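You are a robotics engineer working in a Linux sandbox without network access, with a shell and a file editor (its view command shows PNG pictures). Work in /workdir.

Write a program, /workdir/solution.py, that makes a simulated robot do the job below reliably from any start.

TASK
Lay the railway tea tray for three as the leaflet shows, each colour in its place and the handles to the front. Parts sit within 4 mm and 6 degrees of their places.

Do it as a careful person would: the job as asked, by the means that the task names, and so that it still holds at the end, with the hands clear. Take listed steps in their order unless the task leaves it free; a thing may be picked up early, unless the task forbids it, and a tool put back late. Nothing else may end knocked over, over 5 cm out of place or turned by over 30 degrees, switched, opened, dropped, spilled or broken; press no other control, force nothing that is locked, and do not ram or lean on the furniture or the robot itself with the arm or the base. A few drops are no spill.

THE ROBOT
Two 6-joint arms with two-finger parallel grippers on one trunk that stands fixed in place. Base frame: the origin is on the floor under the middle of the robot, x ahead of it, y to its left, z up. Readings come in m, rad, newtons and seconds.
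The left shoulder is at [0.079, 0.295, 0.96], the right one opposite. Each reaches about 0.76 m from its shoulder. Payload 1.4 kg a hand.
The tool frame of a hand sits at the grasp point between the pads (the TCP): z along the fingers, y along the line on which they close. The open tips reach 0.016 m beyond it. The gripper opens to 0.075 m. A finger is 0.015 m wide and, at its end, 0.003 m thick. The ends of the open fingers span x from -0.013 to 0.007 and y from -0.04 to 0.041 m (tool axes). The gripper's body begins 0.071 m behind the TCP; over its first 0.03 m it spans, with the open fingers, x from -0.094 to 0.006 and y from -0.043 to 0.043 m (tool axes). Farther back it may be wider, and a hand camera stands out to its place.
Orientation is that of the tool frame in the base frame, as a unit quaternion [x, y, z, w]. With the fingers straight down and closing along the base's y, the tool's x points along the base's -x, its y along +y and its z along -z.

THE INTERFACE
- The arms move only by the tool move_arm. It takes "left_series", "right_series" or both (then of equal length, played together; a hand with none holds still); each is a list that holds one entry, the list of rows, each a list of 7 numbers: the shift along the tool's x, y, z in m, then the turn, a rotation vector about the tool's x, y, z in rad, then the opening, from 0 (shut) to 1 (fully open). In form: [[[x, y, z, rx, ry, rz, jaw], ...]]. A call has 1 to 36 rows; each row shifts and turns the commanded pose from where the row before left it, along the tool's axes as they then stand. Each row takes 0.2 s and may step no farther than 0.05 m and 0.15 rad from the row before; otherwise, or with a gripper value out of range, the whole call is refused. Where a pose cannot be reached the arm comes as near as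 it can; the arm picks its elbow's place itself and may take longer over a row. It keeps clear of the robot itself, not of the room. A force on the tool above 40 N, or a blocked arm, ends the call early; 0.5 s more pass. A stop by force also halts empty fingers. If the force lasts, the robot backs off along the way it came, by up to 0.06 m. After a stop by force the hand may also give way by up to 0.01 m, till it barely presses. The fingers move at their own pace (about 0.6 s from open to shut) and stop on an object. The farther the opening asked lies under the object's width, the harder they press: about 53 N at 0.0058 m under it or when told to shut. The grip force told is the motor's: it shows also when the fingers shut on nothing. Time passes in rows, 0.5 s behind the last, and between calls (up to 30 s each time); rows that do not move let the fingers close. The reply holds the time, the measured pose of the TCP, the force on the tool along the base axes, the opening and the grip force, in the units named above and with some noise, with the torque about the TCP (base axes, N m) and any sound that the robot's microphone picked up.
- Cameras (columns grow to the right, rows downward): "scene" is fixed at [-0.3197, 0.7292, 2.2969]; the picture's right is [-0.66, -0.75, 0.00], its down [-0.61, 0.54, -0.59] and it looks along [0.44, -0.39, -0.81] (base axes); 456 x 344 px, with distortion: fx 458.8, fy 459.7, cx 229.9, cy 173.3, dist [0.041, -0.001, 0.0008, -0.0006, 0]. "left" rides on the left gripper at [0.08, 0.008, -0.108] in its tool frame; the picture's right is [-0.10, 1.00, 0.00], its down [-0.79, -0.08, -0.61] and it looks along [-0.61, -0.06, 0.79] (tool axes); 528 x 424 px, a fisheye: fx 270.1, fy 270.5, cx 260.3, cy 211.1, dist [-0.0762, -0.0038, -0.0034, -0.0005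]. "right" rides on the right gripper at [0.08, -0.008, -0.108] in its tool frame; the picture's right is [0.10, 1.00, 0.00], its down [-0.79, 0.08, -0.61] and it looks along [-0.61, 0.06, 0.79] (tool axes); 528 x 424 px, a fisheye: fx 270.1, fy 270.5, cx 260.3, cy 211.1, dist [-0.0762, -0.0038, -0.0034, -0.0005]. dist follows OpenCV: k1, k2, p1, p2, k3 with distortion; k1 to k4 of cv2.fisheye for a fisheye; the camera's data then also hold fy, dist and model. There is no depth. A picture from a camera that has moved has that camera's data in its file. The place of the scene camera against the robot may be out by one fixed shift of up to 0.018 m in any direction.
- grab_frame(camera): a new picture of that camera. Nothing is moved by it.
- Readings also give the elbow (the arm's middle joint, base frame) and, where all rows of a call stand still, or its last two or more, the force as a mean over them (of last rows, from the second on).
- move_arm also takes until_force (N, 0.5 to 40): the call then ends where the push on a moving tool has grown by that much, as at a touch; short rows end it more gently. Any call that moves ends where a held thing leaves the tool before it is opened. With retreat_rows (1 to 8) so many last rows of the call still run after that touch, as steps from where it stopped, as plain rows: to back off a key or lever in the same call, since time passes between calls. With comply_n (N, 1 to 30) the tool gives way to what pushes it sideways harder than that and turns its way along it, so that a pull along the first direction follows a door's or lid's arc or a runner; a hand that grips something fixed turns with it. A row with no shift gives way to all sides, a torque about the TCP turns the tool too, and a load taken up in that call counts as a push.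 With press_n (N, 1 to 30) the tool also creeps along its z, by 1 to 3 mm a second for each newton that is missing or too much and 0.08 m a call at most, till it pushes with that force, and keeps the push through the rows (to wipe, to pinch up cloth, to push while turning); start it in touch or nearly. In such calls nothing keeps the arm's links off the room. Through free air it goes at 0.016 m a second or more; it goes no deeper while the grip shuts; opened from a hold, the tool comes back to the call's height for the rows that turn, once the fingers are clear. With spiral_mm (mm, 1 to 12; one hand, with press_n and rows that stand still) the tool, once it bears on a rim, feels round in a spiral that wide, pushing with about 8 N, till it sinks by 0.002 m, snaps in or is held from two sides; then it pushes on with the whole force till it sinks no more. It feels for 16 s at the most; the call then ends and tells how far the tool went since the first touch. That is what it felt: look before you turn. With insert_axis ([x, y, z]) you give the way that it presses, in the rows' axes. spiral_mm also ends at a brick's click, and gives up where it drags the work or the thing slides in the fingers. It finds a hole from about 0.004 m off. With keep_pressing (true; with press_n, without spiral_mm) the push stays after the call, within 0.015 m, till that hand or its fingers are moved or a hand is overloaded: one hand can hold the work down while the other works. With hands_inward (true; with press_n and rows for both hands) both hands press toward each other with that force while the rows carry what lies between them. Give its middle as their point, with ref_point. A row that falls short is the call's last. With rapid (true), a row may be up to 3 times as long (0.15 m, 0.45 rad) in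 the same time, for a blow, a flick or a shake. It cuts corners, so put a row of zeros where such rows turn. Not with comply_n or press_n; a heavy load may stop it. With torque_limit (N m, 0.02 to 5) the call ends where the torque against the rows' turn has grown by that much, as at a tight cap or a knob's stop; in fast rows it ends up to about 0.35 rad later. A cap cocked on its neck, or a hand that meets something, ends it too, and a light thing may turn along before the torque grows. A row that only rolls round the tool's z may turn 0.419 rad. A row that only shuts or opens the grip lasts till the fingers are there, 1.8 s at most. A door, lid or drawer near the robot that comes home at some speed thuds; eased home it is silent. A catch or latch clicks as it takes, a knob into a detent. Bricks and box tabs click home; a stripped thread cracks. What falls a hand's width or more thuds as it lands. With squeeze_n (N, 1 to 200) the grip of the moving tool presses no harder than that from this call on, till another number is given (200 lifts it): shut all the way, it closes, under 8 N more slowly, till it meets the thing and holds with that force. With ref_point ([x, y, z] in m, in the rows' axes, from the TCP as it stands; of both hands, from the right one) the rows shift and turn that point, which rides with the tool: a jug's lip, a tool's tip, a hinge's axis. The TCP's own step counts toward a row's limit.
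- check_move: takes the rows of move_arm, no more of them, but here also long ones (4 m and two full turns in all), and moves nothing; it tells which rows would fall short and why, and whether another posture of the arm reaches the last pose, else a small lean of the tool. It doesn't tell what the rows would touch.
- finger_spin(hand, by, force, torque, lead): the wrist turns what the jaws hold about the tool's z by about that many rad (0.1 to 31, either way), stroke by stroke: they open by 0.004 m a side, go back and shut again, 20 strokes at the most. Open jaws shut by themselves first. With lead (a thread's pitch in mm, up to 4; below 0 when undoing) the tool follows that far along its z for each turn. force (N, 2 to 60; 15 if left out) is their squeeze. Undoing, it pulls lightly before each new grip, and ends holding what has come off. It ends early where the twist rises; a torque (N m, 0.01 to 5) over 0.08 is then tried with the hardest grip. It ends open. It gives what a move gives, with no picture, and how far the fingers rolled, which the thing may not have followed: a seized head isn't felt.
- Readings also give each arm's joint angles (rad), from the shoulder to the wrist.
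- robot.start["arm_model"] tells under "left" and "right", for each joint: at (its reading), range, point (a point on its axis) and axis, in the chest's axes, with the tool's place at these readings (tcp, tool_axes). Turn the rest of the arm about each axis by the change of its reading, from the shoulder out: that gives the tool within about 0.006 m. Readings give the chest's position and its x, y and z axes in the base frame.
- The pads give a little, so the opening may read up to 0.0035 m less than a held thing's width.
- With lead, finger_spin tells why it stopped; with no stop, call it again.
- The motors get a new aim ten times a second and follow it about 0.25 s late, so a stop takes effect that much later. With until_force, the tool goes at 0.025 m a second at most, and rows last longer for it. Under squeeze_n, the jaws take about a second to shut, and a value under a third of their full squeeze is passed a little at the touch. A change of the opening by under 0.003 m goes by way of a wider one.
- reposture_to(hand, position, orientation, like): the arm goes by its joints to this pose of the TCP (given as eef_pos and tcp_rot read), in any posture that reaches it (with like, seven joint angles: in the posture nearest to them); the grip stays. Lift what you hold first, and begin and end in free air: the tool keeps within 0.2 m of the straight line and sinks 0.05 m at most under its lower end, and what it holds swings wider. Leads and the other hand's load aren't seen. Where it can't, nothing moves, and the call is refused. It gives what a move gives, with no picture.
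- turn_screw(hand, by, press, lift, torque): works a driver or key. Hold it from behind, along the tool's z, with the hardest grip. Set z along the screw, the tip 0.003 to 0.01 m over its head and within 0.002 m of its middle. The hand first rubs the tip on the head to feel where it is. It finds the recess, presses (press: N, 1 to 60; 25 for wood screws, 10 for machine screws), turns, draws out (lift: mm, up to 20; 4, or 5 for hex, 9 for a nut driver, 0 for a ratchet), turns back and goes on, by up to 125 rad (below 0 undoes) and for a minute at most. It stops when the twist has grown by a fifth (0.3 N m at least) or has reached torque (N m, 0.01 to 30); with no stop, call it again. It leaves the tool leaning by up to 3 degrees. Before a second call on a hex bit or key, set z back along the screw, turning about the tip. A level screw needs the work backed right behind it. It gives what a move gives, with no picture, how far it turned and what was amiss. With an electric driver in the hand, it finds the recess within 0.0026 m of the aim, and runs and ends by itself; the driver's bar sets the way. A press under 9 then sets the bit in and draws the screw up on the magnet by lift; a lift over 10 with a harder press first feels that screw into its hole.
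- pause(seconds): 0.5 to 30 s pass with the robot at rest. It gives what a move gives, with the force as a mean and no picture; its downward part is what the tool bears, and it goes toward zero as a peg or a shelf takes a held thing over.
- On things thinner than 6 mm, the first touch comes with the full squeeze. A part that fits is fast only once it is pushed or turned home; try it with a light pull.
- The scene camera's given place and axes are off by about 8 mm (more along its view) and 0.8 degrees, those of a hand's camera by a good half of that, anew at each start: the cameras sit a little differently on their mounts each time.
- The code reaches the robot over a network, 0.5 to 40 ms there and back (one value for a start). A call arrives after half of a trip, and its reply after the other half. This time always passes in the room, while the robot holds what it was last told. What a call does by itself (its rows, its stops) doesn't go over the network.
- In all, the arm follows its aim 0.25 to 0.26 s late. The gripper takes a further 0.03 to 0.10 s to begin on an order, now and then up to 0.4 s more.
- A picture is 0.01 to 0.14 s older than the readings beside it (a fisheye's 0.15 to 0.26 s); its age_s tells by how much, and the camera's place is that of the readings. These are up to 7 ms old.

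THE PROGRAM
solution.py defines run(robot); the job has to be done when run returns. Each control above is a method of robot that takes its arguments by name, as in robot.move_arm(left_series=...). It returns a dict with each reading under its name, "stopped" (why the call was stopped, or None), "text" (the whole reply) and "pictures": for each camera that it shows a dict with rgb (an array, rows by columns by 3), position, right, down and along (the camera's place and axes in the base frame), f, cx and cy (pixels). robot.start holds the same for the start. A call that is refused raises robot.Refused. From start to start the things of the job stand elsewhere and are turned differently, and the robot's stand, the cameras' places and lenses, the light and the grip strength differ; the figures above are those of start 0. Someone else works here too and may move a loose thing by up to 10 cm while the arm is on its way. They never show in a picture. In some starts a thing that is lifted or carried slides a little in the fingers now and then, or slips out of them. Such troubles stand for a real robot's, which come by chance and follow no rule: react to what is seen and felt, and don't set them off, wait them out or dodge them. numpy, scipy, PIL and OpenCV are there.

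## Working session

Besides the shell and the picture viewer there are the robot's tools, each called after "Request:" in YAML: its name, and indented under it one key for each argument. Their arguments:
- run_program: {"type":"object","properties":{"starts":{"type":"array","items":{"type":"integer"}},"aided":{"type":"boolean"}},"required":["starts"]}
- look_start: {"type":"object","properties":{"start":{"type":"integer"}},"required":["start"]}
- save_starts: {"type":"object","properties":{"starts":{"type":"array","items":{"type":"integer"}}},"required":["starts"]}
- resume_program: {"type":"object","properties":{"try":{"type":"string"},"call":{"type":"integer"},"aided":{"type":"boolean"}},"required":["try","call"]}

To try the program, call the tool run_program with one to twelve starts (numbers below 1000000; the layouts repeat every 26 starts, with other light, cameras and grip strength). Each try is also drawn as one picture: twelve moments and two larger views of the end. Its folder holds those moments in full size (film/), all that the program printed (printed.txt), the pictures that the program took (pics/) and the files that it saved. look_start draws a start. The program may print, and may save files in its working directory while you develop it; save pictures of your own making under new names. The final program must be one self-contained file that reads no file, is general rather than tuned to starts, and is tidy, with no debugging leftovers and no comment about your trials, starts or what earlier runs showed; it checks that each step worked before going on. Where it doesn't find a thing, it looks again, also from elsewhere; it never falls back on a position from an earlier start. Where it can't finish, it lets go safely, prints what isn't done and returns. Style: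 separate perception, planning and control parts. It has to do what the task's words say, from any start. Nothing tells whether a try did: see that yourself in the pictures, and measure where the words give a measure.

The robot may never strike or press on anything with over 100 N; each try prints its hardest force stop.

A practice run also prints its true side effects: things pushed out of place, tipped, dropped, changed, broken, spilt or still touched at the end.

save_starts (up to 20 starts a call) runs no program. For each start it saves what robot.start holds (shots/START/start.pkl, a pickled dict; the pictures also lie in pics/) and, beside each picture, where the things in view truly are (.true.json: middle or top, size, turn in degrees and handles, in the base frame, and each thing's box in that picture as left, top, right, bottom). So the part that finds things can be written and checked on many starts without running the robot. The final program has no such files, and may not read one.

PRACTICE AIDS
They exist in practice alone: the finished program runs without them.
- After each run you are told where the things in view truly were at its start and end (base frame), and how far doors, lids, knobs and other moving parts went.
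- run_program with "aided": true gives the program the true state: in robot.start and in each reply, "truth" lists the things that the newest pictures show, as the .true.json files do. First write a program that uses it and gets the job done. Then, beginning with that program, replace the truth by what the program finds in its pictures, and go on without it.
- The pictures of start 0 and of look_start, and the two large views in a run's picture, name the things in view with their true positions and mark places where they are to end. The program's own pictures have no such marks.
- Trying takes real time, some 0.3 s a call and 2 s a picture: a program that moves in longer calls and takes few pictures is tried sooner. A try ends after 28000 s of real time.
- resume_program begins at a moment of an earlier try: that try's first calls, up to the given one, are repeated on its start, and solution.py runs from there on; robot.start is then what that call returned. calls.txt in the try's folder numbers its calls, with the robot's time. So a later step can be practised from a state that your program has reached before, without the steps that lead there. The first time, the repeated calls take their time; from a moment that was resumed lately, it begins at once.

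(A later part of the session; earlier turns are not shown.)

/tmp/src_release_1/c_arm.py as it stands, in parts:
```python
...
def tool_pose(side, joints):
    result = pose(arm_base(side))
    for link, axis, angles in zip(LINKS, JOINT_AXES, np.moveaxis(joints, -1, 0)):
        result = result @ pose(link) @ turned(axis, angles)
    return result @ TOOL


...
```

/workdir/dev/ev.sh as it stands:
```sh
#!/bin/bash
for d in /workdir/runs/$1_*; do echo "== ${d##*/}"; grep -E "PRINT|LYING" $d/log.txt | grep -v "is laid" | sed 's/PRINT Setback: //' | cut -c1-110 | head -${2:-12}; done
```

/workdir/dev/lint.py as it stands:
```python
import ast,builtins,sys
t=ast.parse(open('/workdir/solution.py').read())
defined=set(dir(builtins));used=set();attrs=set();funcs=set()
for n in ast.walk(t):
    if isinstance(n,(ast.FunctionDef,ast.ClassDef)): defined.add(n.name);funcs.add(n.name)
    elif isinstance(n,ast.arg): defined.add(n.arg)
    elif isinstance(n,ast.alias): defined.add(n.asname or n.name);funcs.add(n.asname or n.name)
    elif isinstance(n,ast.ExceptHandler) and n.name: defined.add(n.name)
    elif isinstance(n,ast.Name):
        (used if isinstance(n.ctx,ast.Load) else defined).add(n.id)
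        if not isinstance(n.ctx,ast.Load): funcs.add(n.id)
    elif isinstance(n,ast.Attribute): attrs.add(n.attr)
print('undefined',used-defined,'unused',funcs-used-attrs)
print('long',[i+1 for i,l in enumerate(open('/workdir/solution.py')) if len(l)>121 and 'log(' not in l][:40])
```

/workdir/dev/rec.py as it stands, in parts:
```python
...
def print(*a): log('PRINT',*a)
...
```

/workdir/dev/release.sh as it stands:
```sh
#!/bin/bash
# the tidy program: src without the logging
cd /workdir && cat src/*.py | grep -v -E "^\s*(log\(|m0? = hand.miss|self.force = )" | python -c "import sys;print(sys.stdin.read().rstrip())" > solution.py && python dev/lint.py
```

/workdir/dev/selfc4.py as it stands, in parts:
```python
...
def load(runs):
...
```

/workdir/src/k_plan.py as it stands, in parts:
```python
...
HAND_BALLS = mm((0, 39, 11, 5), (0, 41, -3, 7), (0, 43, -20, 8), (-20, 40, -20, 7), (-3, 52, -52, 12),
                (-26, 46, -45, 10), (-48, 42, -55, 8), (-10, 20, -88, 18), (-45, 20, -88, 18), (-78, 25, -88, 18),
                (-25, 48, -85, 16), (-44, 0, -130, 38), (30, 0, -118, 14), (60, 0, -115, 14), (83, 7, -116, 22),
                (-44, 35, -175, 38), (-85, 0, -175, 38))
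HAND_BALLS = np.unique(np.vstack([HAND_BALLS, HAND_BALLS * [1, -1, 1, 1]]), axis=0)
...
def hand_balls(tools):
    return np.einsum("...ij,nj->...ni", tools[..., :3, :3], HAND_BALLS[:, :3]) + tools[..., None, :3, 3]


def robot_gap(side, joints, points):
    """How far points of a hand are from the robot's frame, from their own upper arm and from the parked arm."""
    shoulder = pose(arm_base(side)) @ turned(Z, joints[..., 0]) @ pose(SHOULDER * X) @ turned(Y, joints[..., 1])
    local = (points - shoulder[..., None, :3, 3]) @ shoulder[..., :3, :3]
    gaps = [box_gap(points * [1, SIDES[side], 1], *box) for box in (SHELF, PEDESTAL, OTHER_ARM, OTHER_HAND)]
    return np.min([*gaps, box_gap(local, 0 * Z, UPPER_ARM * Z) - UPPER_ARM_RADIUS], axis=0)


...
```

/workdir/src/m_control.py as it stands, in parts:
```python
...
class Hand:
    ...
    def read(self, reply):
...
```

Request:
run_program:
  starts: [1018,1007,1024,88]
  aided: true

```text
start 1018: the program ran to its end; ended at 943 s after 679 calls; force stops 0; side effects: none; picture: runs/032_start1018/film.png
truly, at the start (base frame, m): silver glass holder middle [0.216, -0.188, 0.768], turned 7.0 degrees; tea glass middle [0.498, 0.154, 0.786], turned 78.0 degrees; green tea infuser middle [0.288, 0.392, 0.773], turned 135.0 degrees; brass glass holder middle [0.553, 0.344, 0.768], turned 116.0 degrees; tea glass middle [0.681, 0.188, 0.786], turned 92.0 degrees; black tea infuser middle [0.242, -0.317, 0.773], turned 76.0 degrees; copper glass holder middle [0.238, -0.424, 0.768], turned -9.0 degrees; tea glass middle [0.414, -0.264, 0.786], turned 105.0 degrees; red tea infuser middle [0.472, 0.246, 0.773], turned -167.0 degrees; sugar pot middle [0.281, -0.529, 0.766], turned -99.0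 degrees; sugar pot lid middle [0.266, 0.172, 0.756], turned -139.0 degrees; well tray middle [0.37, -0.05, 0.753], turned -90.0 degrees
truly, at the end (base frame, m): silver glass holder middle [0.33, 0.042, 0.778], turned -90.0 degrees; tea glass middle [0.344, -0.049, 0.805], turned 10.0 degrees; green tea infuser middle [0.343, 0.041, 0.828], turned 35.0 degrees; brass glass holder middle [0.33, -0.049, 0.778], turned -90.0 degrees; tea glass middle [0.344, -0.142, 0.805], turned 113.0 degrees; black tea infuser middle [0.343, -0.049, 0.828], turned 164.0 degrees; copper glass holder middle [0.33, -0.143, 0.778], turned -90.0 degrees; tea glass middle [0.344, 0.041, 0.805], turned 145.0 degrees; red tea infuser middle [0.344, -0.143, 0.828], turned 143.0 degrees; sugar pot middle [0.422, -0.095, 0.776], turned -49.0 degrees; sugar pot lid middle [0.423, -0.094, 0.81], turned 174.0 degrees

start 1007: the program ran to its end; ended at 818 s after 590 calls; force stops 0; side effects: none; picture: runs/032_start1007/film.png
truly, at the start (base frame, m): silver glass holder middle [0.365, -0.338, 0.768], turned 2.0 degrees; tea glass middle [0.587, 0.165, 0.786], turned -84.0 degrees; green tea infuser middle [0.721, 0.205, 0.773], turned -164.0 degrees; brass glass holder middle [0.563, 0.333, 0.768], turned -158.0 degrees; tea glass middle [0.447, 0.236, 0.786], turned -68.0 degrees; black tea infuser middle [0.462, -0.62, 0.773], turned -141.0 degrees; copper glass holder middle [0.414, -0.471, 0.768], turned -84.0 degrees; tea glass middle [0.56, -0.361, 0.786], turned 76.0 degrees; red tea infuser middle [0.363, 0.063, 0.773], turned -118.0 degrees; sugar pot middle [0.566, -0.474, 0.766], turned 131.0 degrees; sugar pot lid middle [0.394, 0.357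, 0.756], turned 129.0 degrees
truly, at the end (base frame, m): silver glass holder middle [0.48, -0.008, 0.778], turned -90.0 degrees; tea glass middle [0.494, -0.192, 0.805], turned -114.0 degrees; green tea infuser middle [0.493, -0.009, 0.828], turned 156.0 degrees; brass glass holder middle [0.48, -0.099, 0.778], turned -90.0 degrees; tea glass middle [0.494, -0.009, 0.805], turned -98.0 degrees; black tea infuser middle [0.495, -0.099, 0.828], turned -61.0 degrees; copper glass holder middle [0.481, -0.192, 0.778], turned -90.0 degrees; tea glass middle [0.495, -0.098, 0.805], turned 116.0 degrees; red tea infuser middle [0.494, -0.192, 0.828], turned -128.0 degrees; sugar pot middle [0.572, -0.145, 0.776], turned 152.0 degrees; sugar pot lid middle [0.572, -0.144, 0.81], turned 39.0 degrees

start 1024: the program ran to its end; ended at 885 s after 629 calls; force stops 0; side effects: none; picture: runs/032_start1024/film.png
truly, at the start (base frame, m): silver glass holder middle [0.462, -0.162, 0.768], turned -63.0 degrees; tea glass middle [0.821, 0.33, 0.786], turned -129.0 degrees; green tea infuser middle [0.469, 0.48, 0.773], turned -60.0 degrees; brass glass holder middle [0.403, 0.133, 0.768], turned 101.0 degrees; tea glass middle [0.556, 0.328, 0.786], turned -80.0 degrees; black tea infuser middle [0.58, -0.186, 0.773], turned -1.0 degrees; copper glass holder middle [0.492, -0.273, 0.768], turned 95.0 degrees; tea glass middle [0.4, 0.021, 0.786], turned 86.0 degrees; red tea infuser middle [0.645, 0.421, 0.773], turned 2.0 degrees; sugar pot middle [0.613, -0.373, 0.766], turned 104.0 degrees; sugar pot lid middle [0.448, 0.28, 0.756], turned -58.0 degrees; well tray middle [0.57, 0.05, 0.753], turned -90.0 degrees
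truly, at the end (base frame, m): silver glass holder middle [0.53, 0.141, 0.778], turned -90.0 degrees; tea glass middle [0.544, -0.042, 0.805], turned -169.0 degrees; green tea infuser middle [0.544, 0.141, 0.828], turned -120.0 degrees; brass glass holder middle [0.53, 0.05, 0.778], turned -90.0 degrees; tea glass middle [0.544, 0.049, 0.805], turned -129.0 degrees; black tea infuser middle [0.544, 0.048, 0.828], turned 28.0 degrees; copper glass holder middle [0.529, -0.042, 0.778], turned -90.0 degrees; tea glass middle [0.545, 0.141, 0.805], turned 105.0 degrees; red tea infuser middle [0.543, -0.042, 0.828], turned -68.0 degrees; sugar pot middle [0.623, 0.004, 0.776], turned 134.0 degrees; sugar pot lid middle [0.622, 0.004, 0.81], turned -15.0 degrees

start 88: the program ran to its end; ended at 841 s after 600 calls; force stops 0; side effects: none; picture: runs/032_start88/film.png
truly, at the start (base frame, m): silver glass holder middle [0.462, -0.162, 0.768], turned -63.0 degrees; tea glass middle [0.821, 0.33, 0.786], turned -129.0 degrees; green tea infuser middle [0.469, 0.48, 0.773], turned -60.0 degrees; brass glass holder middle [0.403, 0.133, 0.768], turned 101.0 degrees; tea glass middle [0.556, 0.328, 0.786], turned -80.0 degrees; black tea infuser middle [0.58, -0.186, 0.773], turned -1.0 degrees; copper glass holder middle [0.492, -0.273, 0.768], turned 95.0 degrees; tea glass middle [0.4, 0.021, 0.786], turned 86.0 degrees; red tea infuser middle [0.645, 0.421, 0.773], turned 2.0 degrees; sugar pot middle [0.613, -0.373, 0.766], turned 104.0 degrees; sugar pot lid middle [0.448, 0.28, 0.756], turned -58.0 degrees
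truly, at the end (base frame, m): silver glass holder middle [0.53, 0.141, 0.778], turned -91.0 degrees; tea glass middle [0.544, -0.042, 0.805], turned -158.0 degrees; green tea infuser middle [0.545, 0.141, 0.828], turned -120.0 degrees; brass glass holder middle [0.53, 0.049, 0.778], turned -90.0 degrees; tea glass middle [0.544, 0.05, 0.805], turned -129.0 degrees; black tea infuser middle [0.544, 0.051, 0.828], turned 28.0 degrees; copper glass holder middle [0.529, -0.042, 0.778], turned -90.0 degrees; tea glass middle [0.546, 0.142, 0.805], turned 105.0 degrees; red tea infuser middle [0.544, -0.042, 0.828], turned -68.0 degrees; sugar pot middle [0.622, 0.005, 0.776], turned 134.0 degrees; sugar pot lid middle [0.622, 0.004, 0.81], turned -88.0 degrees
```

```bash
cd /workdir; bash dev/ev.sh 032; for s in 1018 1007; do echo "== $s"; grep -B7 -A4 "out of reach" runs/032_start$s/log.txt | sed -E 's/^\[[^]]*#([0-9]+) v([0-9]+)\]/#\1 v\2/' | cut -c1-420; done; for s in 1024 88; do grep -A1 "pinch used 1" runs/032_start$s/log.txt; done
```

```text
== 032_start1007
== 032_start1018
[ 257 #178 v46] the left arm fell short.
[ 284 #198 v50] stopped in row 10 (left hand): the held thing left the tool.
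[ 620 #434 v106] stopped in row 10 (left hand): the held thing left the tool.
[ 689 #489 v119] a pose is out of the left arm's reach.
== 032_start1024
[ 187 #122 v34] the lid is no longer where it was.
== 032_start88
== 1018
#159 v42 mid [-0.5 -0.5  0.4] down [-0.  -0.2  0.5] [ 2.7  1.1 -0.5] seen [ 0.1 -0.   0.6] high 0.7
#163 v43 review lid (back well) [0.  1.2] z -0.1 [-0.3 -0.1 -0. ] share 0.76/116 True
#164 v43 ===== silver holder (left well) left lean 38 cost 8.0 False [ 222.1 -172.1] [358.1 216.2]  
#168 v44 aim [-0.5  0.4  2.4] share 0.65 turn 0.6
#172 v45 aim [ 2.1  0.2 -2.7] share 0.78 turn -0.5
#176 v46 aim [-0.5 -0.  -0. ] share 0.76 turn -0.3
#177 v46 pinch used -0.0
#178 v46 REPLY None ["left hand out of reach, approached as far as the arm can: row 1 (row 1: the arm would meet the robot's body; short by 0.006 m and 0.017 rad)"]
#178 v46 PRINT Setback: the left arm fell short.
#179 v46 REPLY None ["left hand out of reach, approached as far as the arm can: row 1 (row 1: the arm would meet the robot's body; short by 0.012 m and 0.052 rad)"]
#179 v46 ===== silver holder (left well) left lean 46 cost 9.5 False [ 223.1 -171.5] [358.1 291.2]  
#183 v47 aim [-1.6  0.1  2.2] share 0.62 turn 0.4
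#187 v48 aim [ 3.3  0.3 -2.4] share 0.78 turn -0.2
#191 v49 aim [-1.2 -0.5 -0.3] share 0.81 turn 0.1
== 1007
[ 630 #445 v111] pinch used 12.3
[ 632 #446 v111] opening 54.8 [2.1 0.4 2.3] [-0.2  0.1 -4.3]
[ 596 #422 v103] pinch used 13.3
[ 598 #423 v103] opening 55.0 [0.8 0.  0.7] [0.8 0.  0.8]
```

```bash
cd /workdir; f=runs/032_start1018/log.txt; sed -n '/#191 /,/=====.*brass/p' $f | sed -E 's/^\[[^]]*#([0-9]+) v([0-9]+)\]/#\1 v\2/' | cut -c1-170 | head -30; echo; grep -B12 -A8 "a pose is out" $f | sed -E 's/^\[[^]]*#([0-9]+) v([0-9]+)\]/#\1 v\2/' | cut -c1-170; grep -h "out of reach" runs/02[345]_*/log.txt | cut -c1-220 | head; python - <<'E'
exec(open('/workdir/dev/lib.py').read())
M=pickle.load(open('/workdir/runs/032_start1018/mov.pkl','rb'))
for m in M:
    if 173<=m['n']<=179 or 188<=m['n']<=194:
        if not len(m['cs']): continue
        c=m['cs'][-1];t=tool_pose('left',c);b=hand_balls(t);g=robot_gap('left',c,b)-HAND_BALLS[:,3]
        print(m['n'],c,t[:3,3]*1e3,'gap %.1f'%(g.min()*1e3),HAND_BALLS[g.argmin()]*1e3,b[g.argmin()]*1e3)
E
```

```text
#191 v49 aim [-1.2 -0.5 -0.3] share 0.81 turn 0.1
#192 v49 pinch used 0.0
#195 v49 opening 57.1 [ 0.1 -1.1  1.3] [-0.3 -2.1  2.2]
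#197 v50 held [33.1 -0.1 30. ] change [ 0.3  0.6 -0.4] axis [0.1 0.4] share 0.87
#198 v50 REPLY stopped in row 10 (left hand): the held thing left the tool; the commanded pose is now the measured one ['stopped in row 10 (left hand): the held thing lef
#198 v50 PRINT Setback: stopped in row 10 (left hand): the held thing left the tool.
#201 v50 missing silver holder
#208 v52 lying? silver holder [ 209.9 -176.7  740. ] share 0.25 colour 0.86 3.2
#208 v52 lying? silver holder [382.  -76.8 757. ] share 0.23 colour 0.25 1.9
#208 v52 lying? silver holder [ 482.  -128.8  740. ] share 0.40 colour 0.50 0.0
#208 v52 found silver holder [ 208.2 -142.4  766.7] tilt 0 share 0.51
#208 v52 ===== silver holder (left well) left lean 46 cost 9.4 False [ 208.2 -142.4] [358.1 291.2]  
#211 v53 aim [-0.1 -0.3 -0.3] share 0.62 turn -0.1
#215 v54 aim [ 2.   1.2 -0.7] share 0.75 turn 0.0
#219 v55 aim [-0.5 -0.4  0.5] share 0.78 turn -0.0
#220 v55 pinch used 0.0
#221 v55 opening 57.3 [ 0.6 -0.  -0.3] [ 0.1  0.2 -3.8]
#223 v56 held [27.7 -0.1 27.7] change [0.2 0.3 3.6] axis [0.5 0.3] share 0.88
#226 v57 held [28.1  0.  27.4] change [ 0.5  0.2 -0.1] axis [ 0.4 -0.1] share 0.90
#230 v58 held [28.1 -0.  27.5] change [ 0.1  0.  -0.1] axis [1.2 0.6] share 0.87
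#233 v59 held [28.1 -0.  27.5] change [-0.  0.  0.] axis [0.2 0.6] share 0.86
#238 v59 ===== silver holder (left well) left lean 20 cost 2.5 True [356.8 291. ] [352.   43.2]  
#241 v60 aim [-0.8  2.   2. ] share 0.71 turn -1.0
#245 v61 aim [ 1.9  2.1 -0.2] share 0.76 turn 0.7
#249 v62 aim [ 0.2 -0.5 -0.7] share 0.76 turn -0.1
#250 v62 pinch used 0.0
#251 v62 opening 56.8 [ 0.7  0.5 -0.5] [ 0.7  0.8 -1.4]
#253 v63 held [13.9 -0.3 39.4] change [-0.3  0.1  0.7] axis [0.1 0.4] share 0.71
#256 v64 held [13.8 -0.3 39.6] change [ 0.  -0.2 -0.2] axis [0.4 0.4] share 0.74
#259 v65 held [13.8 -0.4 39.5] change [-0.  -0.1  0.1] axis [0.4 0.1] share 0.76

#457 v111 opening 54.5 [ 0.9  0.3 -0. ] [ 0.9  0.1 -2. ]
#459 v112 held [27.6 -0.2 76.9] change [ 0.3 -0.2  1.3] axis [-0.6  0.4] share 0.59
#463 v113 held [27.7 -0.1 76.1] change [-0.4  0.1  0.7] axis [ 0.  -0.1] share 0.92
#466 v114 held [28.  -0.2 75.8] change [-0.2  0.2  0.2] axis [ 0.2 -0.1] share 0.92
#469 v115 held [28.  -0.1 75.7] change [0.  0.1 0.1] axis [ 0.2 -0.1] share 0.94
#471 v115 tray [-0.4 -0.2 -0.2] hover [-0.2 -0.1  0.6] settled [-0.2 -0.1  0.6]
#475 v116 held [29.4  0.  74.5] change [-0.7  1.5  0.6] axis [ 0.3 -1. ] share 0.83
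#475 v116 mid [ 0.1 -0.3 -0.5] down [ 0.   0.4 -0.3] [ 0.1  0.4 -0.2] seen [-0.9  1.8  1.3] high 0.7
#479 v117 review glass (middle well) [0.5 1.2] z -0.1 [ 0.6  0.3 -0. ] share 0.94/92 True
#480 v117 ===== glass (right well) left lean 46 cost 4.7 True [691.9 188.5] [ 351.9 -140.8]  
#483 v118 aim [0.5 0.7 0.7] share 0.79 turn 0.0
#489 v119 aim [11.6 -1.5  1.8] share 0.72 turn -0.0
#489 v119 PRINT Setback: a pose is out of the left arm's reach.
#489 v119 ===== glass (right well) left lean 54 cost 6.5 False [704.1 187.7] [ 332.9 -258.8]  
#494 v120 aim [-10.1   1.3  -3.3] share 0.82 turn 0.0
#498 v121 aim [-0.4  1.3  0.7] share 0.65 turn -0.0
#502 v122 aim [-0.6 -0.5 -0.4] share 0.78 turn 0.0
#503 v122 pinch used -0.0
#504 v122 opening 54.3 [-0.4  0.8 -0.2] [-0.2  0.8 -2. ]
#506 v123 held [65.7 -0.  49.7] change [ 2.1 -1.2  0.4] axis [0.1 0. ] share 0.71
#509 v124 held [65.5  0.3 50.4] change [ 0.7 -0.  -0.3] axis [ 1.2 -0. ] share 0.90
[ 869 #544 v134] REPLY None ["right hand out of reach, approached as far as the arm can: row 1 (row 1: the arm would meet the robot's body; short by 0.009 m and 0.035 rad)"]
173 [-1.08  0.81 -0.17  0.69 -0.61  0.99] [ 227.55 -149.92  813.4 ] gap 18.2 [  0. -39.  11.   5.] [ 191.17 -132.67  808.83]
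174 [-1.08  0.86 -0.14  0.59 -0.61  0.98] [ 226.48 -151.71  783.15] gap 19.0 [-26. -46. -45.  10.] [ 196.97 -123.32  839.18]
177 [-1.09  0.88 -0.13  0.59 -0.61  0.99] [ 222.89 -150.29  775.8 ] gap 15.8 [-20. -40. -20.   7.] [ 190.75 -132.24  808.07]
178 [-1.09  0.88 -0.13  0.6  -0.62  0.99] [ 217.47 -146.11  771.75] gap 10.8 [-20. -40. -20.   7.] [ 185.81 -128.54  804.75]
179 [-1.08  0.69 -0.38  0.98 -0.61  0.99] [ 230.51 -154.9   919.3 ] gap 54.4 [  0. -39.  11.   5.] [ 194.28 -137.8   913.25]
188 [-1.03  0.78 -0.07  0.54 -0.75  0.98] [ 230.02 -152.97  815.48] gap 20.1 [  0. -39.  11.   5.] [ 193.07 -136.78  811.63]
189 [-1.04  0.84 -0.03  0.44 -0.74  0.98] [ 227.85 -151.3   780.99] gap 20.9 [  0. -41.  -3.   7.] [ 195.78 -126.38  787.38]
192 [-1.05  0.84 -0.03  0.42 -0.74  0.96] [ 224.54 -155.77  780.35] gap 17.7 [  0. -41.  -3.   7.] [ 192.44 -130.84  786.47]
193 [-1.05  0.85 -0.02  0.44 -0.74  0.96] [ 219.81 -151.69  777.16] gap 13.7 [  0. -41.  -3.   7.] [ 187.89 -126.75  784.17]
194 [-1.05  0.84 -0.04  0.43 -0.74  0.96] [ 225.19 -161.32  787.45] gap 16.5 [  0. -39.  11.   5.] [ 188.33 -145.06  783.1 ]
```

```bash
cd /workdir; bash dev/release.sh; cp solution.py /tmp/release_2.py; wc -l solution.py; diff /tmp/release_1.py solution.py; grep -n -i "log(\|open(\|pickle\|truth\|trial\|start [0-9]\|TODO\|debug\|print(" solution.py; sed -n 1,18p solution.py; awk 'length>120' solution.py | wc -l
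```

```text
undefined set() unused {'_', 'run'}
long []
2099 solution.py
12c12
< from dataclasses import dataclass, field
---
> from dataclasses import dataclass, field, replace
233c233
<               Hold(*mm(81, 55)), rest=0.009, sink=0.047, play=0.004, proof=0.35, fallen=86.6 * DEG, opaque=False)
---
>               Hold(*mm(83, 55)), rest=0.009, sink=0.047, play=0.004, proof=0.35, fallen=86.6 * DEG, opaque=False)
322c322,325
<         return self.is_lying and self.shape.fallen_hold or self.shape.hold
---
>         if not self.is_lying:
>             return self.shape.hold
>         hold = self.shape.fallen_hold or self.shape.hold
>         return replace(hold, pinch=max(hold.pinch, 0.007))
1222c1225
<                 (-25, 48, -85, 16), (-44, 0, -130, 38), (30, 0, -118, 14), (60, 0, -115, 14), (86, 7, -116, 22),
---
>                 (-25, 48, -85, 16), (-44, 0, -130, 38), (30, 0, -118, 14), (60, 0, -115, 14), (83, 7, -116, 22),
1338c1341
< LEANS = np.array([-38, -30, -20, -10, 0, 10, 20, 30, 38, 46, 54, 62, 69, 75]) * DEG
---
> LEANS = np.array([-38, -30, -20, -10, 0, 10, 20, 30, 38, 46, 54, 62, 67, 72, 76, 80]) * DEG
1343c1346
< PINCHES = mm(0, 10, 16, 21, 25)  # ever nearer the fingertips, for a part that is out of reach otherwise
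---
> PINCHES = mm(0, 9, 14, 17, 20, 23, 26)  # ever nearer the fingertips, for a part that is out of reach otherwise
1471c1474
<         grips = grips_on(self.part.hold, SIDE_GRIPS, max(pinch, 0.007))
---
>         grips = grips_on(self.part.hold, SIDE_GRIPS, pinch)
1487c1490
<     plans = map(planner.righting, PINCHES[::2]) if part.is_lying else map(partial(planner.toward, seat), PINCHES)
---
>     plans = map(planner.righting, PINCHES[::3]) if part.is_lying else map(partial(planner.toward, seat), PINCHES)
1508a1512,1520
> def deepest_grip(scene, transfer):
>     """The tool's pose for a planned grip, taken as deep into the fingers as the part's place now allows."""
>     part, errors = transfer.part, scene.calibration.errors[transfer.side]
>     spare = length(transfer.grip[:3, 3] - Z * part.hold.height) - part.hold.pinch
>     grips = np.array([transfer.grip @ pose(Z * slide) for slide in np.linspace(spare, -min(spare, 0.004), 20)])
>     costs = grip_costs(errors, part.shape, part.stance, grips, Planner(scene, part).obstacles)
>     return part.stance @ next(iter(grips[np.isfinite(costs)]), transfer.grip)
> 
> 
1605a1618,1622
>     @property
>     def is_stretched(self):
>         """A stretched arm sways for longer and overshoots small corrections."""
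>         return self.joints[2] < STRAIGHT_ELBOW + 0.35
> 
1686a1704,1705
>         if self.is_stretched:
>             self.come_to_rest()
1859c1878
<         grip = part.stance @ transfer.grip
---
>         grip = deepest_grip(self.scene, transfer)
1863c1882,1883
<         grip = self.locate(self.look(), part, 15 * DEG) @ transfer.grip
---
>         self.locate(self.look(), part, 15 * DEG)
>         grip = deepest_grip(self.scene, transfer)
1867,1868c1887,1890
<         hand.glide(self.locate(self.look(), part, 15 * DEG) @ transfer.grip, 0.002)
<         hand.settle(level=0.0012, tries=3)
---
>         self.locate(self.look(), part, 15 * DEG)
>         hand.glide(deepest_grip(self.scene, transfer), 0.002)
>         level, height = mm(3, 4) if hand.is_stretched else mm(1.2, 1.5)
>         hand.settle(level, height, tries=3)
1879c1901
<         """Makes sure that a part and its neighbours still stand as planned for, and gives its pose."""
---
>         """Makes sure that a part and its neighbours still stand as planned for, and updates its pose."""
1887d1908
<         return part.stance
135:        red, green, blue = np.moveaxis(np.log(colour + 0.02), -1, 0)
843:        trial, found = frame @ turned(Z, yaw), 0
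845:            outline = outline_from(view, trial)
846:            pixels, normals, _ = outline_in(view, trial, outline)
954:    def is_open(self, seat):
1006:        def outline_from(view, trial, sources=ROUND_EDGES):
1007:            outline = part_outline(part.shape, view, trial, sources)
1008:            points = carry(trial, outline.points)
2025:        print(f"Setback: {setback}.")
2038:            if part.kind is seat.kind and scene.is_open(seat) and scene.is_near(part, seat):
2042:        if part.missing and part.kind is seat.kind and scene.is_open(seat):
2066:    while scene.is_open(seat) and moves < MOST_MOVES and searches < MOST_SEARCHES:
2068:        transfer = next_move(scene, seat) if scene.is_open(seat) else None
2072:        elif scene.is_open(seat):
2074:            print(f"Setback: no {seat.kind.name} is seen within reach.")
2099:    print(f"Not in place: {', '.join(names)}." if names else "The tray is laid.")
"""Lays the railway tea tray as its leaflet shows.

The hand cameras are first calibrated on the tray and on their own fingers.
Each part is then found, gripped, measured in the hand and lowered into its
seat, and the result is checked in a picture before the next part is fetched.

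Parts of the file: geometry, the things of the job, the arm, perception,
planning, control and the job itself. Lengths are in m and angles in rad.
"""
import itertools
from contextlib import suppress
from dataclasses import dataclass, field, replace
from functools import partial

import cv2
import numpy as np
from scipy.spatial.transform import Rotation

0
```

Request:
run_program:
  starts: [2080,2081,2082,2083,2084,2085,2086,2087,2088,2089,2090,2091]

```text
start 2080: the program ran to its end; ended at 914 s after 665 calls; force stops 0; side effects: none; picture: runs/033_start2080/film.png
truly, at the start (base frame, m): silver glass holder middle [0.466, -0.374, 0.768], turned 10.0 degrees; tea glass middle [0.489, 0.31, 0.786], turned 151.0 degrees; green tea infuser middle [0.374, 0.444, 0.773], turned 43.0 degrees; brass glass holder middle [0.557, 0.201, 0.768], turned 105.0 degrees; tea glass middle [0.737, 0.329, 0.786], turned -122.0 degrees; black tea infuser middle [0.767, -0.377, 0.773], turned 122.0 degrees; copper glass holder middle [0.488, -0.551, 0.768], turned -34.0 degrees; tea glass middle [0.563, -0.276, 0.786], turned -136.0 degrees; red tea infuser middle [0.381, 0.286, 0.773], turned 5.0 degrees; sugar pot middle [0.371, -0.449, 0.766], turned -17.0 degrees; sugar pot lid middle [0.447, 0.184, 0.756], turned 64.0 degrees
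truly, at the end (base frame, m): silver glass holder middle [0.481, 0.042, 0.778], turned -90.0 degrees; tea glass middle [0.495, 0.041, 0.805], turned 112.0 degrees; green tea infuser middle [0.495, 0.041, 0.828], turned -27.0 degrees; brass glass holder middle [0.48, -0.05, 0.778], turned -90.0 degrees; tea glass middle [0.493, -0.142, 0.805], turned 179.0 degrees; black tea infuser middle [0.494, -0.049, 0.828], turned 161.0 degrees; copper glass holder middle [0.48, -0.142, 0.778], turned -90.0 degrees; tea glass middle [0.495, -0.05, 0.805], turned -106.0 degrees; red tea infuser middle [0.493, -0.142, 0.828], turned -35.0 degrees; sugar pot middle [0.573, -0.097, 0.776], turned 33.0 degrees; sugar pot lid middle [0.574, -0.096, 0.81], turned 34.0 degrees
Setback: stopped in row 9 (right hand): the held thing left the tool.
The tray is laid.

start 2081: the program ran to its end; ended at 809 s after 583 calls; force stops 0; side effects: none; picture: runs/033_start2081/film.png
truly, at the start (base frame, m): silver glass holder middle [0.435, -0.253, 0.768], turned 157.0 degrees; tea glass middle [0.569, 0.261, 0.786], turned 134.0 degrees; green tea infuser middle [0.329, 0.276, 0.773], turned -32.0 degrees; brass glass holder middle [0.424, 0.357, 0.768], turned 12.0 degrees; tea glass middle [0.724, 0.309, 0.786], turned -142.0 degrees; black tea infuser middle [0.56, -0.299, 0.773], turned 37.0 degrees; copper glass holder middle [0.407, -0.422, 0.768], turned 88.0 degrees; tea glass middle [0.548, -0.182, 0.786], turned -61.0 degrees; red tea infuser middle [0.313, 0.168, 0.773], turned 144.0 degrees; sugar pot middle [0.315, -0.149, 0.766], turned 179.0 degrees; sugar pot lid middle [0.694, 0.442, 0.756], turned -153.0 degrees
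truly, at the end (base frame, m): silver glass holder middle [0.43, 0.142, 0.778], turned -90.0 degrees; tea glass middle [0.445, 0.143, 0.805], turned 102.0 degrees; green tea infuser middle [0.445, 0.144, 0.828], turned -42.0 degrees; brass glass holder middle [0.43, 0.05, 0.778], turned -90.0 degrees; tea glass middle [0.444, -0.041, 0.805], turned -128.0 degrees; black tea infuser middle [0.444, 0.051, 0.828], turned 88.0 degrees; copper glass holder middle [0.429, -0.041, 0.778], turned -90.0 degrees; tea glass middle [0.445, 0.051, 0.805], turned -41.0 degrees; red tea infuser middle [0.444, -0.041, 0.828], turned 128.0 degrees; sugar pot middle [0.521, 0.005, 0.776], turned -153.0 degrees; sugar pot lid middle [0.521, 0.006, 0.81], turned 168.0 degrees
Setback: stopped in row 8 (right hand): the held thing left the tool.
The tray is laid.

start 2082: the program ran to its end; ended at 781 s after 556 calls; force stops 0; side effects: none; picture: runs/033_start2082/film.png
truly, at the start (base frame, m): silver glass holder middle [0.48, -0.247, 0.768], turned 98.0 degrees; tea glass middle [0.617, 0.288, 0.786], turned -177.0 degrees; green tea infuser middle [0.439, 0.247, 0.773], turned -11.0 degrees; brass glass holder middle [0.337, 0.351, 0.768], turned 39.0 degrees; tea glass middle [0.618, 0.389, 0.786], turned -169.0 degrees; black tea infuser middle [0.59, -0.171, 0.773], turned -66.0 degrees; copper glass holder middle [0.349, -0.355, 0.768], turned 166.0 degrees; tea glass middle [0.501, -0.43, 0.786], turned 113.0 degrees; red tea infuser middle [0.519, 0.361, 0.773], turned -117.0 degrees; sugar pot middle [0.607, -0.406, 0.766], turned -54.0 degrees; sugar pot lid middle [0.522, 0.526, 0.756], turned 101.0 degrees
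truly, at the end (base frame, m): silver glass holder middle [0.43, 0.143, 0.778], turned -90.0 degrees; tea glass middle [0.444, 0.142, 0.805], turned 143.0 degrees; green tea infuser middle [0.443, 0.141, 0.828], turned -9.0 degrees; brass glass holder middle [0.43, 0.05, 0.778], turned -90.0 degrees; tea glass middle [0.445, 0.05, 0.805], turned 122.0 degrees; black tea infuser middle [0.445, 0.051, 0.828], turned -27.0 degrees; copper glass holder middle [0.43, -0.043, 0.778], turned -90.0 degrees; tea glass middle [0.444, -0.043, 0.805], turned -173.0 degrees; red tea infuser middle [0.444, -0.044, 0.828], turned 172.0 degrees; sugar pot middle [0.523, 0.004, 0.776], turned -4.0 degrees; sugar pot lid middle [0.524, 0.004, 0.81], turned 41.0 degrees
Setback: the brass holder is no longer where it was.
The tray is laid.

start 2083: the program ran to its end; ended at 711 s after 519 calls; force stops 0; side effects: none; picture: runs/033_start2083/film.png
truly, at the start (base frame, m): silver glass holder middle [0.281, 0.012, 0.768], turned -85.0 degrees; tea glass middle [0.38, 0.466, 0.786], turned 69.0 degrees; green tea infuser middle [0.652, 0.383, 0.773], turned 31.0 degrees; brass glass holder middle [0.309, 0.238, 0.768], turned -10.0 degrees; tea glass middle [0.515, 0.285, 0.786], turned -118.0 degrees; black tea infuser middle [0.365, -0.382, 0.773], turned -165.0 degrees; copper glass holder middle [0.376, -0.181, 0.768], turned -13.0 degrees; tea glass middle [0.599, -0.193, 0.786], turned -91.0 degrees; red tea infuser middle [0.45, 0.378, 0.773], turned 97.0 degrees; sugar pot middle [0.498, -0.341, 0.766], turned -103.0 degrees; sugar pot lid middle [0.617, 0.555, 0.756], turned 51.0 degrees
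truly, at the end (base frame, m): silver glass holder middle [0.43, 0.142, 0.778], turned -90.0 degrees; tea glass middle [0.445, 0.142, 0.805], turned 23.0 degrees; green tea infuser middle [0.445, 0.143, 0.828], turned -21.0 degrees; brass glass holder middle [0.43, 0.049, 0.778], turned -90.0 degrees; tea glass middle [0.444, 0.05, 0.805], turned -162.0 degrees; black tea infuser middle [0.444, 0.051, 0.828], turned -95.0 degrees; copper glass holder middle [0.429, -0.041, 0.778], turned -90.0 degrees; tea glass middle [0.443, -0.041, 0.805], turned -52.0 degrees; red tea infuser middle [0.444, -0.042, 0.828], turned 37.0 degrees; sugar pot middle [0.522, 0.004, 0.776], turned -50.0 degrees; sugar pot lid middle [0.522, 0.004, 0.81], turned 2.0 degrees
Setback: the glass is no longer where it was.
The tray is laid.

start 2084: the program ran to its end; ended at 908 s after 624 calls; force stops 0; side effects: none; picture: runs/033_start2084/film.png
truly, at the start (base frame, m): silver glass holder middle [0.216, -0.188, 0.768], turned 7.0 degrees; tea glass middle [0.498, 0.154, 0.786], turned 78.0 degrees; green tea infuser middle [0.288, 0.392, 0.773], turned 135.0 degrees; brass glass holder middle [0.553, 0.345, 0.768], turned 116.0 degrees; tea glass middle [0.681, 0.188, 0.786], turned 92.0 degrees; black tea infuser middle [0.242, -0.317, 0.773], turned 76.0 degrees; copper glass holder middle [0.239, -0.424, 0.768], turned -9.0 degrees; tea glass middle [0.414, -0.264, 0.786], turned 105.0 degrees; red tea infuser middle [0.472, 0.246, 0.773], turned -167.0 degrees; sugar pot middle [0.281, -0.529, 0.766], turned -99.0 degrees; sugar pot lid middle [0.266, 0.172, 0.756], turned -139.0 degrees; well tray middle [0.37, -0.05, 0.753], turned -90.0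 degrees; leaflet middle [0.679, -0.102, 0.873], turned -85.0 degrees
truly, at the end (base frame, m): silver glass holder middle [0.329, 0.041, 0.778], turned -90.0 degrees; tea glass middle [0.344, -0.05, 0.805], turned 48.0 degrees; green tea infuser middle [0.343, 0.042, 0.828], turned 35.0 degrees; brass glass holder middle [0.33, -0.05, 0.778], turned -90.0 degrees; tea glass middle [0.343, -0.142, 0.805], turned 112.0 degrees; black tea infuser middle [0.344, -0.049, 0.828], turned 166.0 degrees; copper glass holder middle [0.328, -0.142, 0.778], turned -90.0 degrees; tea glass middle [0.343, 0.042, 0.805], turned 145.0 degrees; red tea infuser middle [0.343, -0.142, 0.828], turned 142.0 degrees; sugar pot middle [0.422, -0.095, 0.776], turned -48.0 degrees; sugar pot lid middle [0.422, -0.094, 0.81], turned 171.0 degrees
Setback: the silver holder is no longer where it was.
Setback: the left arm fell short.
Setback: the left arm fell short.
The tray is laid.

start 2085: the program ran to its end; ended at 784 s after 568 calls; force stops 0; side effects: none; picture: runs/033_start2085/film.png
truly, at the start (base frame, m): silver glass holder middle [0.36, -0.005, 0.768], turned -23.0 degrees; tea glass middle [0.702, 0.306, 0.786], turned -26.0 degrees; green tea infuser middle [0.504, 0.301, 0.773], turned 128.0 degrees; brass glass holder middle [0.448, 0.469, 0.768], turned -64.0 degrees; tea glass middle [0.561, 0.202, 0.786], turned -56.0 degrees; black tea infuser middle [0.534, -0.456, 0.773], turned 157.0 degrees; copper glass holder middle [0.598, -0.231, 0.768], turned -179.0 degrees; tea glass middle [0.755, -0.279, 0.786], turned 78.0 degrees; red tea infuser middle [0.413, 0.243, 0.773], turned 102.0 degrees; sugar pot middle [0.386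, -0.382, 0.766], turned 173.0 degrees; sugar pot lid middle [0.378, 0.34, 0.756], turned 168.0 degrees; well tray middle [0.52, 0.0, 0.753], turned -90.0 degrees
truly, at the end (base frame, m): silver glass holder middle [0.48, 0.092, 0.778], turned -89.0 degrees; tea glass middle [0.494, 0.0, 0.805], turned -86.0 degrees; green tea infuser middle [0.495, 0.091, 0.828], turned 88.0 degrees; brass glass holder middle [0.48, 0.001, 0.778], turned -89.0 degrees; tea glass middle [0.495, 0.091, 0.805], turned -76.0 degrees; black tea infuser middle [0.494, 0.0, 0.828], turned -143.0 degrees; copper glass holder middle [0.48, -0.091, 0.778], turned -90.0 degrees; tea glass middle [0.494, -0.092, 0.805], turned 117.0 degrees; red tea infuser middle [0.495, -0.092, 0.828], turned 62.0 degrees; sugar pot middle [0.573, -0.045, 0.776], turned -142.0 degrees; sugar pot lid middle [0.572, -0.046, 0.81], turned 168.0 degrees
The tray is laid.

start 2086: the program ran to its end; ended at 697 s after 514 calls; force stops 0; side effects: none; picture: runs/033_start2086/film.png
truly, at the start (base frame, m): silver glass holder middle [0.282, 0.105, 0.768], turned -159.0 degrees; tea glass middle [0.632, 0.463, 0.786], turned 166.0 degrees; green tea infuser middle [0.395, 0.365, 0.773], turned 78.0 degrees; brass glass holder middle [0.288, -0.018, 0.768], turned -118.0 degrees; tea glass middle [0.489, 0.352, 0.786], turned -17.0 degrees; black tea infuser middle [0.597, -0.231, 0.773], turned -142.0 degrees; copper glass holder middle [0.348, -0.3, 0.768], turned -154.0 degrees; tea glass middle [0.499, -0.353, 0.786], turned -121.0 degrees; red tea infuser middle [0.596, 0.204, 0.773], turned -153.0 degrees; sugar pot middle [0.495, -0.228, 0.766], turned -88.0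 degrees; sugar pot lid middle [0.337, 0.26, 0.756], turned -137.0 degrees; well tray middle [0.47, 0.0, 0.753], turned -90.0 degrees
truly, at the end (base frame, m): silver glass holder middle [0.43, 0.093, 0.778], turned -90.0 degrees; tea glass middle [0.443, -0.092, 0.805], turned 87.0 degrees; green tea infuser middle [0.443, 0.092, 0.828], turned 18.0 degrees; brass glass holder middle [0.43, -0.001, 0.778], turned -90.0 degrees; tea glass middle [0.444, 0.092, 0.805], turned -67.0 degrees; black tea infuser middle [0.444, 0.001, 0.828], turned -103.0 degrees; copper glass holder middle [0.43, -0.093, 0.778], turned -90.0 degrees; tea glass middle [0.443, 0.0, 0.805], turned -80.0 degrees; red tea infuser middle [0.444, -0.092, 0.828], turned 157.0 degrees; sugar pot middle [0.522, -0.045, 0.776], turned -67.0 degrees; sugar pot lid middle [0.522, -0.046, 0.81], turned -147.0 degrees
The tray is laid.

start 2087: the program ran to its end; ended at 831 s after 594 calls; force stops 0; side effects: none; picture: runs/033_start2087/film.png
truly, at the start (base frame, m): silver glass holder middle [0.354, -0.161, 0.768], turned -9.0 degrees; tea glass middle [0.366, 0.034, 0.786], turned 64.0 degrees; green tea infuser middle [0.567, 0.472, 0.773], turned -45.0 degrees; brass glass holder middle [0.399, 0.301, 0.768], turned -97.0 degrees; tea glass middle [0.642, 0.339, 0.786], turned -33.0 degrees; black tea infuser middle [0.752, -0.397, 0.773], turned -166.0 degrees; copper glass holder middle [0.332, -0.279, 0.768], turned -169.0 degrees; tea glass middle [0.478, -0.241, 0.786], turned 61.0 degrees; red tea infuser middle [0.433, 0.451, 0.773], turned 145.0 degrees; sugar pot middle [0.426, -0.336, 0.766], turned -56.0 degrees; sugar pot lid middle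 [0.42, 0.195, 0.756], turned -6.0 degrees; well tray middle [0.52, 0.0, 0.753], turned -90.0 degrees
truly, at the end (base frame, m): silver glass holder middle [0.48, 0.092, 0.778], turned -90.0 degrees; tea glass middle [0.494, 0.091, 0.805], turned 74.0 degrees; green tea infuser middle [0.494, 0.091, 0.828], turned -105.0 degrees; brass glass holder middle [0.48, 0.0, 0.778], turned -90.0 degrees; tea glass middle [0.493, -0.093, 0.805], turned -94.0 degrees; black tea infuser middle [0.494, 0.001, 0.828], turned -116.0 degrees; copper glass holder middle [0.479, -0.092, 0.778], turned -90.0 degrees; tea glass middle [0.494, 0.001, 0.805], turned 81.0 degrees; red tea infuser middle [0.493, -0.093, 0.828], turned 75.0 degrees; sugar pot middle [0.572, -0.045, 0.776], turned -26.0 degrees; sugar pot lid middle [0.573, -0.045, 0.81], turned -45.0 degrees
Setback: the lid is no longer where it was.
The tray is laid.

start 2088: the program ran to its end; ended at 721 s after 530 calls; force stops 0; side effects: none; picture: runs/033_start2088/film.png
truly, at the start (base frame, m): silver glass holder middle [0.47, -0.234, 0.768], turned -104.0 degrees; tea glass middle [0.358, -0.023, 0.786], turned -18.0 degrees; green tea infuser middle [0.381, 0.256, 0.773], turned -117.0 degrees; brass glass holder middle [0.494, 0.249, 0.768], turned -11.0 degrees; tea glass middle [0.423, 0.507, 0.786], turned -95.0 degrees; black tea infuser middle [0.585, -0.294, 0.773], turned 28.0 degrees; copper glass holder middle [0.386, -0.33, 0.768], turned -95.0 degrees; tea glass middle [0.437, -0.422, 0.786], turned -148.0 degrees; red tea infuser middle [0.541, 0.511, 0.773], turned 173.0 degrees; sugar pot middle [0.544, -0.39, 0.766], turned -124.0 degrees; sugar pot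 lid middle [0.375, 0.371, 0.756], turned 88.0 degrees; well tray middle [0.52, 0.0, 0.753], turned -90.0 degrees
truly, at the end (base frame, m): silver glass holder middle [0.48, 0.092, 0.778], turned -90.0 degrees; tea glass middle [0.493, 0.0, 0.805], turned -28.0 degrees; green tea infuser middle [0.493, 0.092, 0.828], turned -147.0 degrees; brass glass holder middle [0.479, 0.0, 0.778], turned -90.0 degrees; tea glass middle [0.493, 0.092, 0.805], turned -155.0 degrees; black tea infuser middle [0.492, 0.0, 0.828], turned 64.0 degrees; copper glass holder middle [0.48, -0.092, 0.778], turned -90.0 degrees; tea glass middle [0.494, -0.092, 0.805], turned -79.0 degrees; red tea infuser middle [0.493, -0.092, 0.828], turned 103.0 degrees; sugar pot middle [0.571, -0.045, 0.776], turned -74.0 degrees; sugar pot lid middle [0.571, -0.045, 0.81], turned 79.0 degrees
The tray is laid.

start 2089: the program ran to its end; ended at 935 s after 658 calls; force stops 0; side effects: none; picture: runs/033_start2089/film.png
truly, at the start (base frame, m): silver glass holder middle [0.334, -0.26, 0.768], turned -141.0 degrees; tea glass middle [0.569, 0.489, 0.786], turned -51.0 degrees; green tea infuser middle [0.428, 0.251, 0.773], turned 116.0 degrees; brass glass holder middle [0.294, 0.051, 0.768], turned 42.0 degrees; tea glass middle [0.591, 0.342, 0.786], turned 44.0 degrees; black tea infuser middle [0.455, -0.245, 0.773], turned -130.0 degrees; copper glass holder middle [0.288, -0.08, 0.768], turned 162.0 degrees; tea glass middle [0.582, -0.23, 0.786], turned -21.0 degrees; red tea infuser middle [0.35, 0.346, 0.773], turned 120.0 degrees; sugar pot middle [0.492, -0.364, 0.766], turned 170.0 degrees; sugar pot lid middle [0.536, 0.24, 0.756], turned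 -105.0 degrees
truly, at the end (base frame, m): silver glass holder middle [0.43, 0.092, 0.778], turned -90.0 degrees; tea glass middle [0.444, -0.091, 0.805], turned -107.0 degrees; green tea infuser middle [0.443, 0.091, 0.828], turned 77.0 degrees; brass glass holder middle [0.428, 0.0, 0.778], turned -90.0 degrees; tea glass middle [0.444, 0.091, 0.805], turned 5.0 degrees; black tea infuser middle [0.445, 0.0, 0.828], turned -89.0 degrees; copper glass holder middle [0.43, -0.092, 0.778], turned -90.0 degrees; tea glass middle [0.444, 0.0, 0.805], turned -2.0 degrees; red tea infuser middle [0.444, -0.091, 0.828], turned 40.0 degrees; sugar pot middle [0.523, -0.046, 0.776], turned -150.0 degrees; sugar pot lid middle [0.522, -0.047, 0.81], turned -104.0 degrees
Setback: stopped in row 9 (right hand): the held thing left the tool.
Setback: stopped in row 10 (right hand): the held thing left the tool.
Setback: stopped in row 10 (left hand): the held thing left the tool.
The tray is laid.

start 2090: the program ran to its end; ended at 889 s after 638 calls; force stops 0; side effects: none; picture: runs/033_start2090/film.png
truly, at the start (base frame, m): silver glass holder middle [0.462, -0.162, 0.768], turned -63.0 degrees; tea glass middle [0.821, 0.329, 0.786], turned -130.0 degrees; green tea infuser middle [0.47, 0.48, 0.773], turned -60.0 degrees; brass glass holder middle [0.403, 0.133, 0.768], turned 101.0 degrees; tea glass middle [0.556, 0.328, 0.786], turned -80.0 degrees; black tea infuser middle [0.58, -0.186, 0.773], turned -1.0 degrees; copper glass holder middle [0.492, -0.274, 0.768], turned 95.0 degrees; tea glass middle [0.4, 0.021, 0.786], turned 86.0 degrees; red tea infuser middle [0.645, 0.42, 0.773], turned 2.0 degrees; sugar pot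 middle [0.613, -0.373, 0.766], turned 104.0 degrees; sugar pot lid middle [0.448, 0.28, 0.756], turned -58.0 degrees
truly, at the end (base frame, m): silver glass holder middle [0.53, 0.141, 0.778], turned -90.0 degrees; tea glass middle [0.544, -0.042, 0.805], turned -159.0 degrees; green tea infuser middle [0.545, 0.141, 0.828], turned -120.0 degrees; brass glass holder middle [0.529, 0.05, 0.778], turned -90.0 degrees; tea glass middle [0.545, 0.05, 0.805], turned -129.0 degrees; black tea infuser middle [0.545, 0.051, 0.828], turned 28.0 degrees; copper glass holder middle [0.53, -0.041, 0.778], turned -90.0 degrees; tea glass middle [0.545, 0.142, 0.805], turned 105.0 degrees; red tea infuser middle [0.544, -0.044, 0.828], turned -68.0 degrees; sugar pot middle [0.623, 0.004, 0.776], turned 134.0 degrees; sugar pot lid middle [0.624, 0.004, 0.81], turned -88.0 degrees
The tray is laid.

start 2091: the program ran to its end; ended at 744 s after 528 calls; force stops 0; side effects: none; picture: runs/033_start2091/film.png
truly, at the start (base frame, m): silver glass holder middle [0.299, -0.259, 0.768], turned -30.0 degrees; tea glass middle [0.61, 0.187, 0.786], turned -32.0 degrees; green tea infuser middle [0.511, 0.35, 0.773], turned 160.0 degrees; brass glass holder middle [0.347, 0.169, 0.768], turned 71.0 degrees; tea glass middle [0.731, 0.189, 0.786], turned 120.0 degrees; black tea infuser middle [0.597, -0.443, 0.773], turned 29.0 degrees; copper glass holder middle [0.44, -0.343, 0.768], turned -61.0 degrees; tea glass middle [0.446, -0.531, 0.786], turned 63.0 degrees; red tea infuser middle [0.506, 0.203, 0.773], turned 64.0 degrees; sugar pot middle [0.317, -0.373, 0.766], turned 80.0 degrees; sugar pot lid middle [0.308, 0.32, 0.756], turned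 66.0 degrees; well tray middle [0.47, -0.05, 0.753], turned -90.0 degrees
truly, at the end (base frame, m): silver glass holder middle [0.43, 0.042, 0.778], turned -90.0 degrees; tea glass middle [0.444, -0.05, 0.805], turned -72.0 degrees; green tea infuser middle [0.445, 0.042, 0.828], turned 99.0 degrees; brass glass holder middle [0.43, -0.05, 0.778], turned -90.0 degrees; tea glass middle [0.444, -0.142, 0.805], turned 69.0 degrees; black tea infuser middle [0.444, -0.05, 0.828], turned 98.0 degrees; copper glass holder middle [0.43, -0.141, 0.778], turned -89.0 degrees; tea glass middle [0.444, 0.042, 0.805], turned 132.0 degrees; red tea infuser middle [0.443, -0.142, 0.828], turned 14.0 degrees; sugar pot middle [0.522, -0.096, 0.776], turned 141.0 degrees; sugar pot lid middle [0.523, -0.097, 0.81], turned -34.0 degrees
The tray is laid.
```

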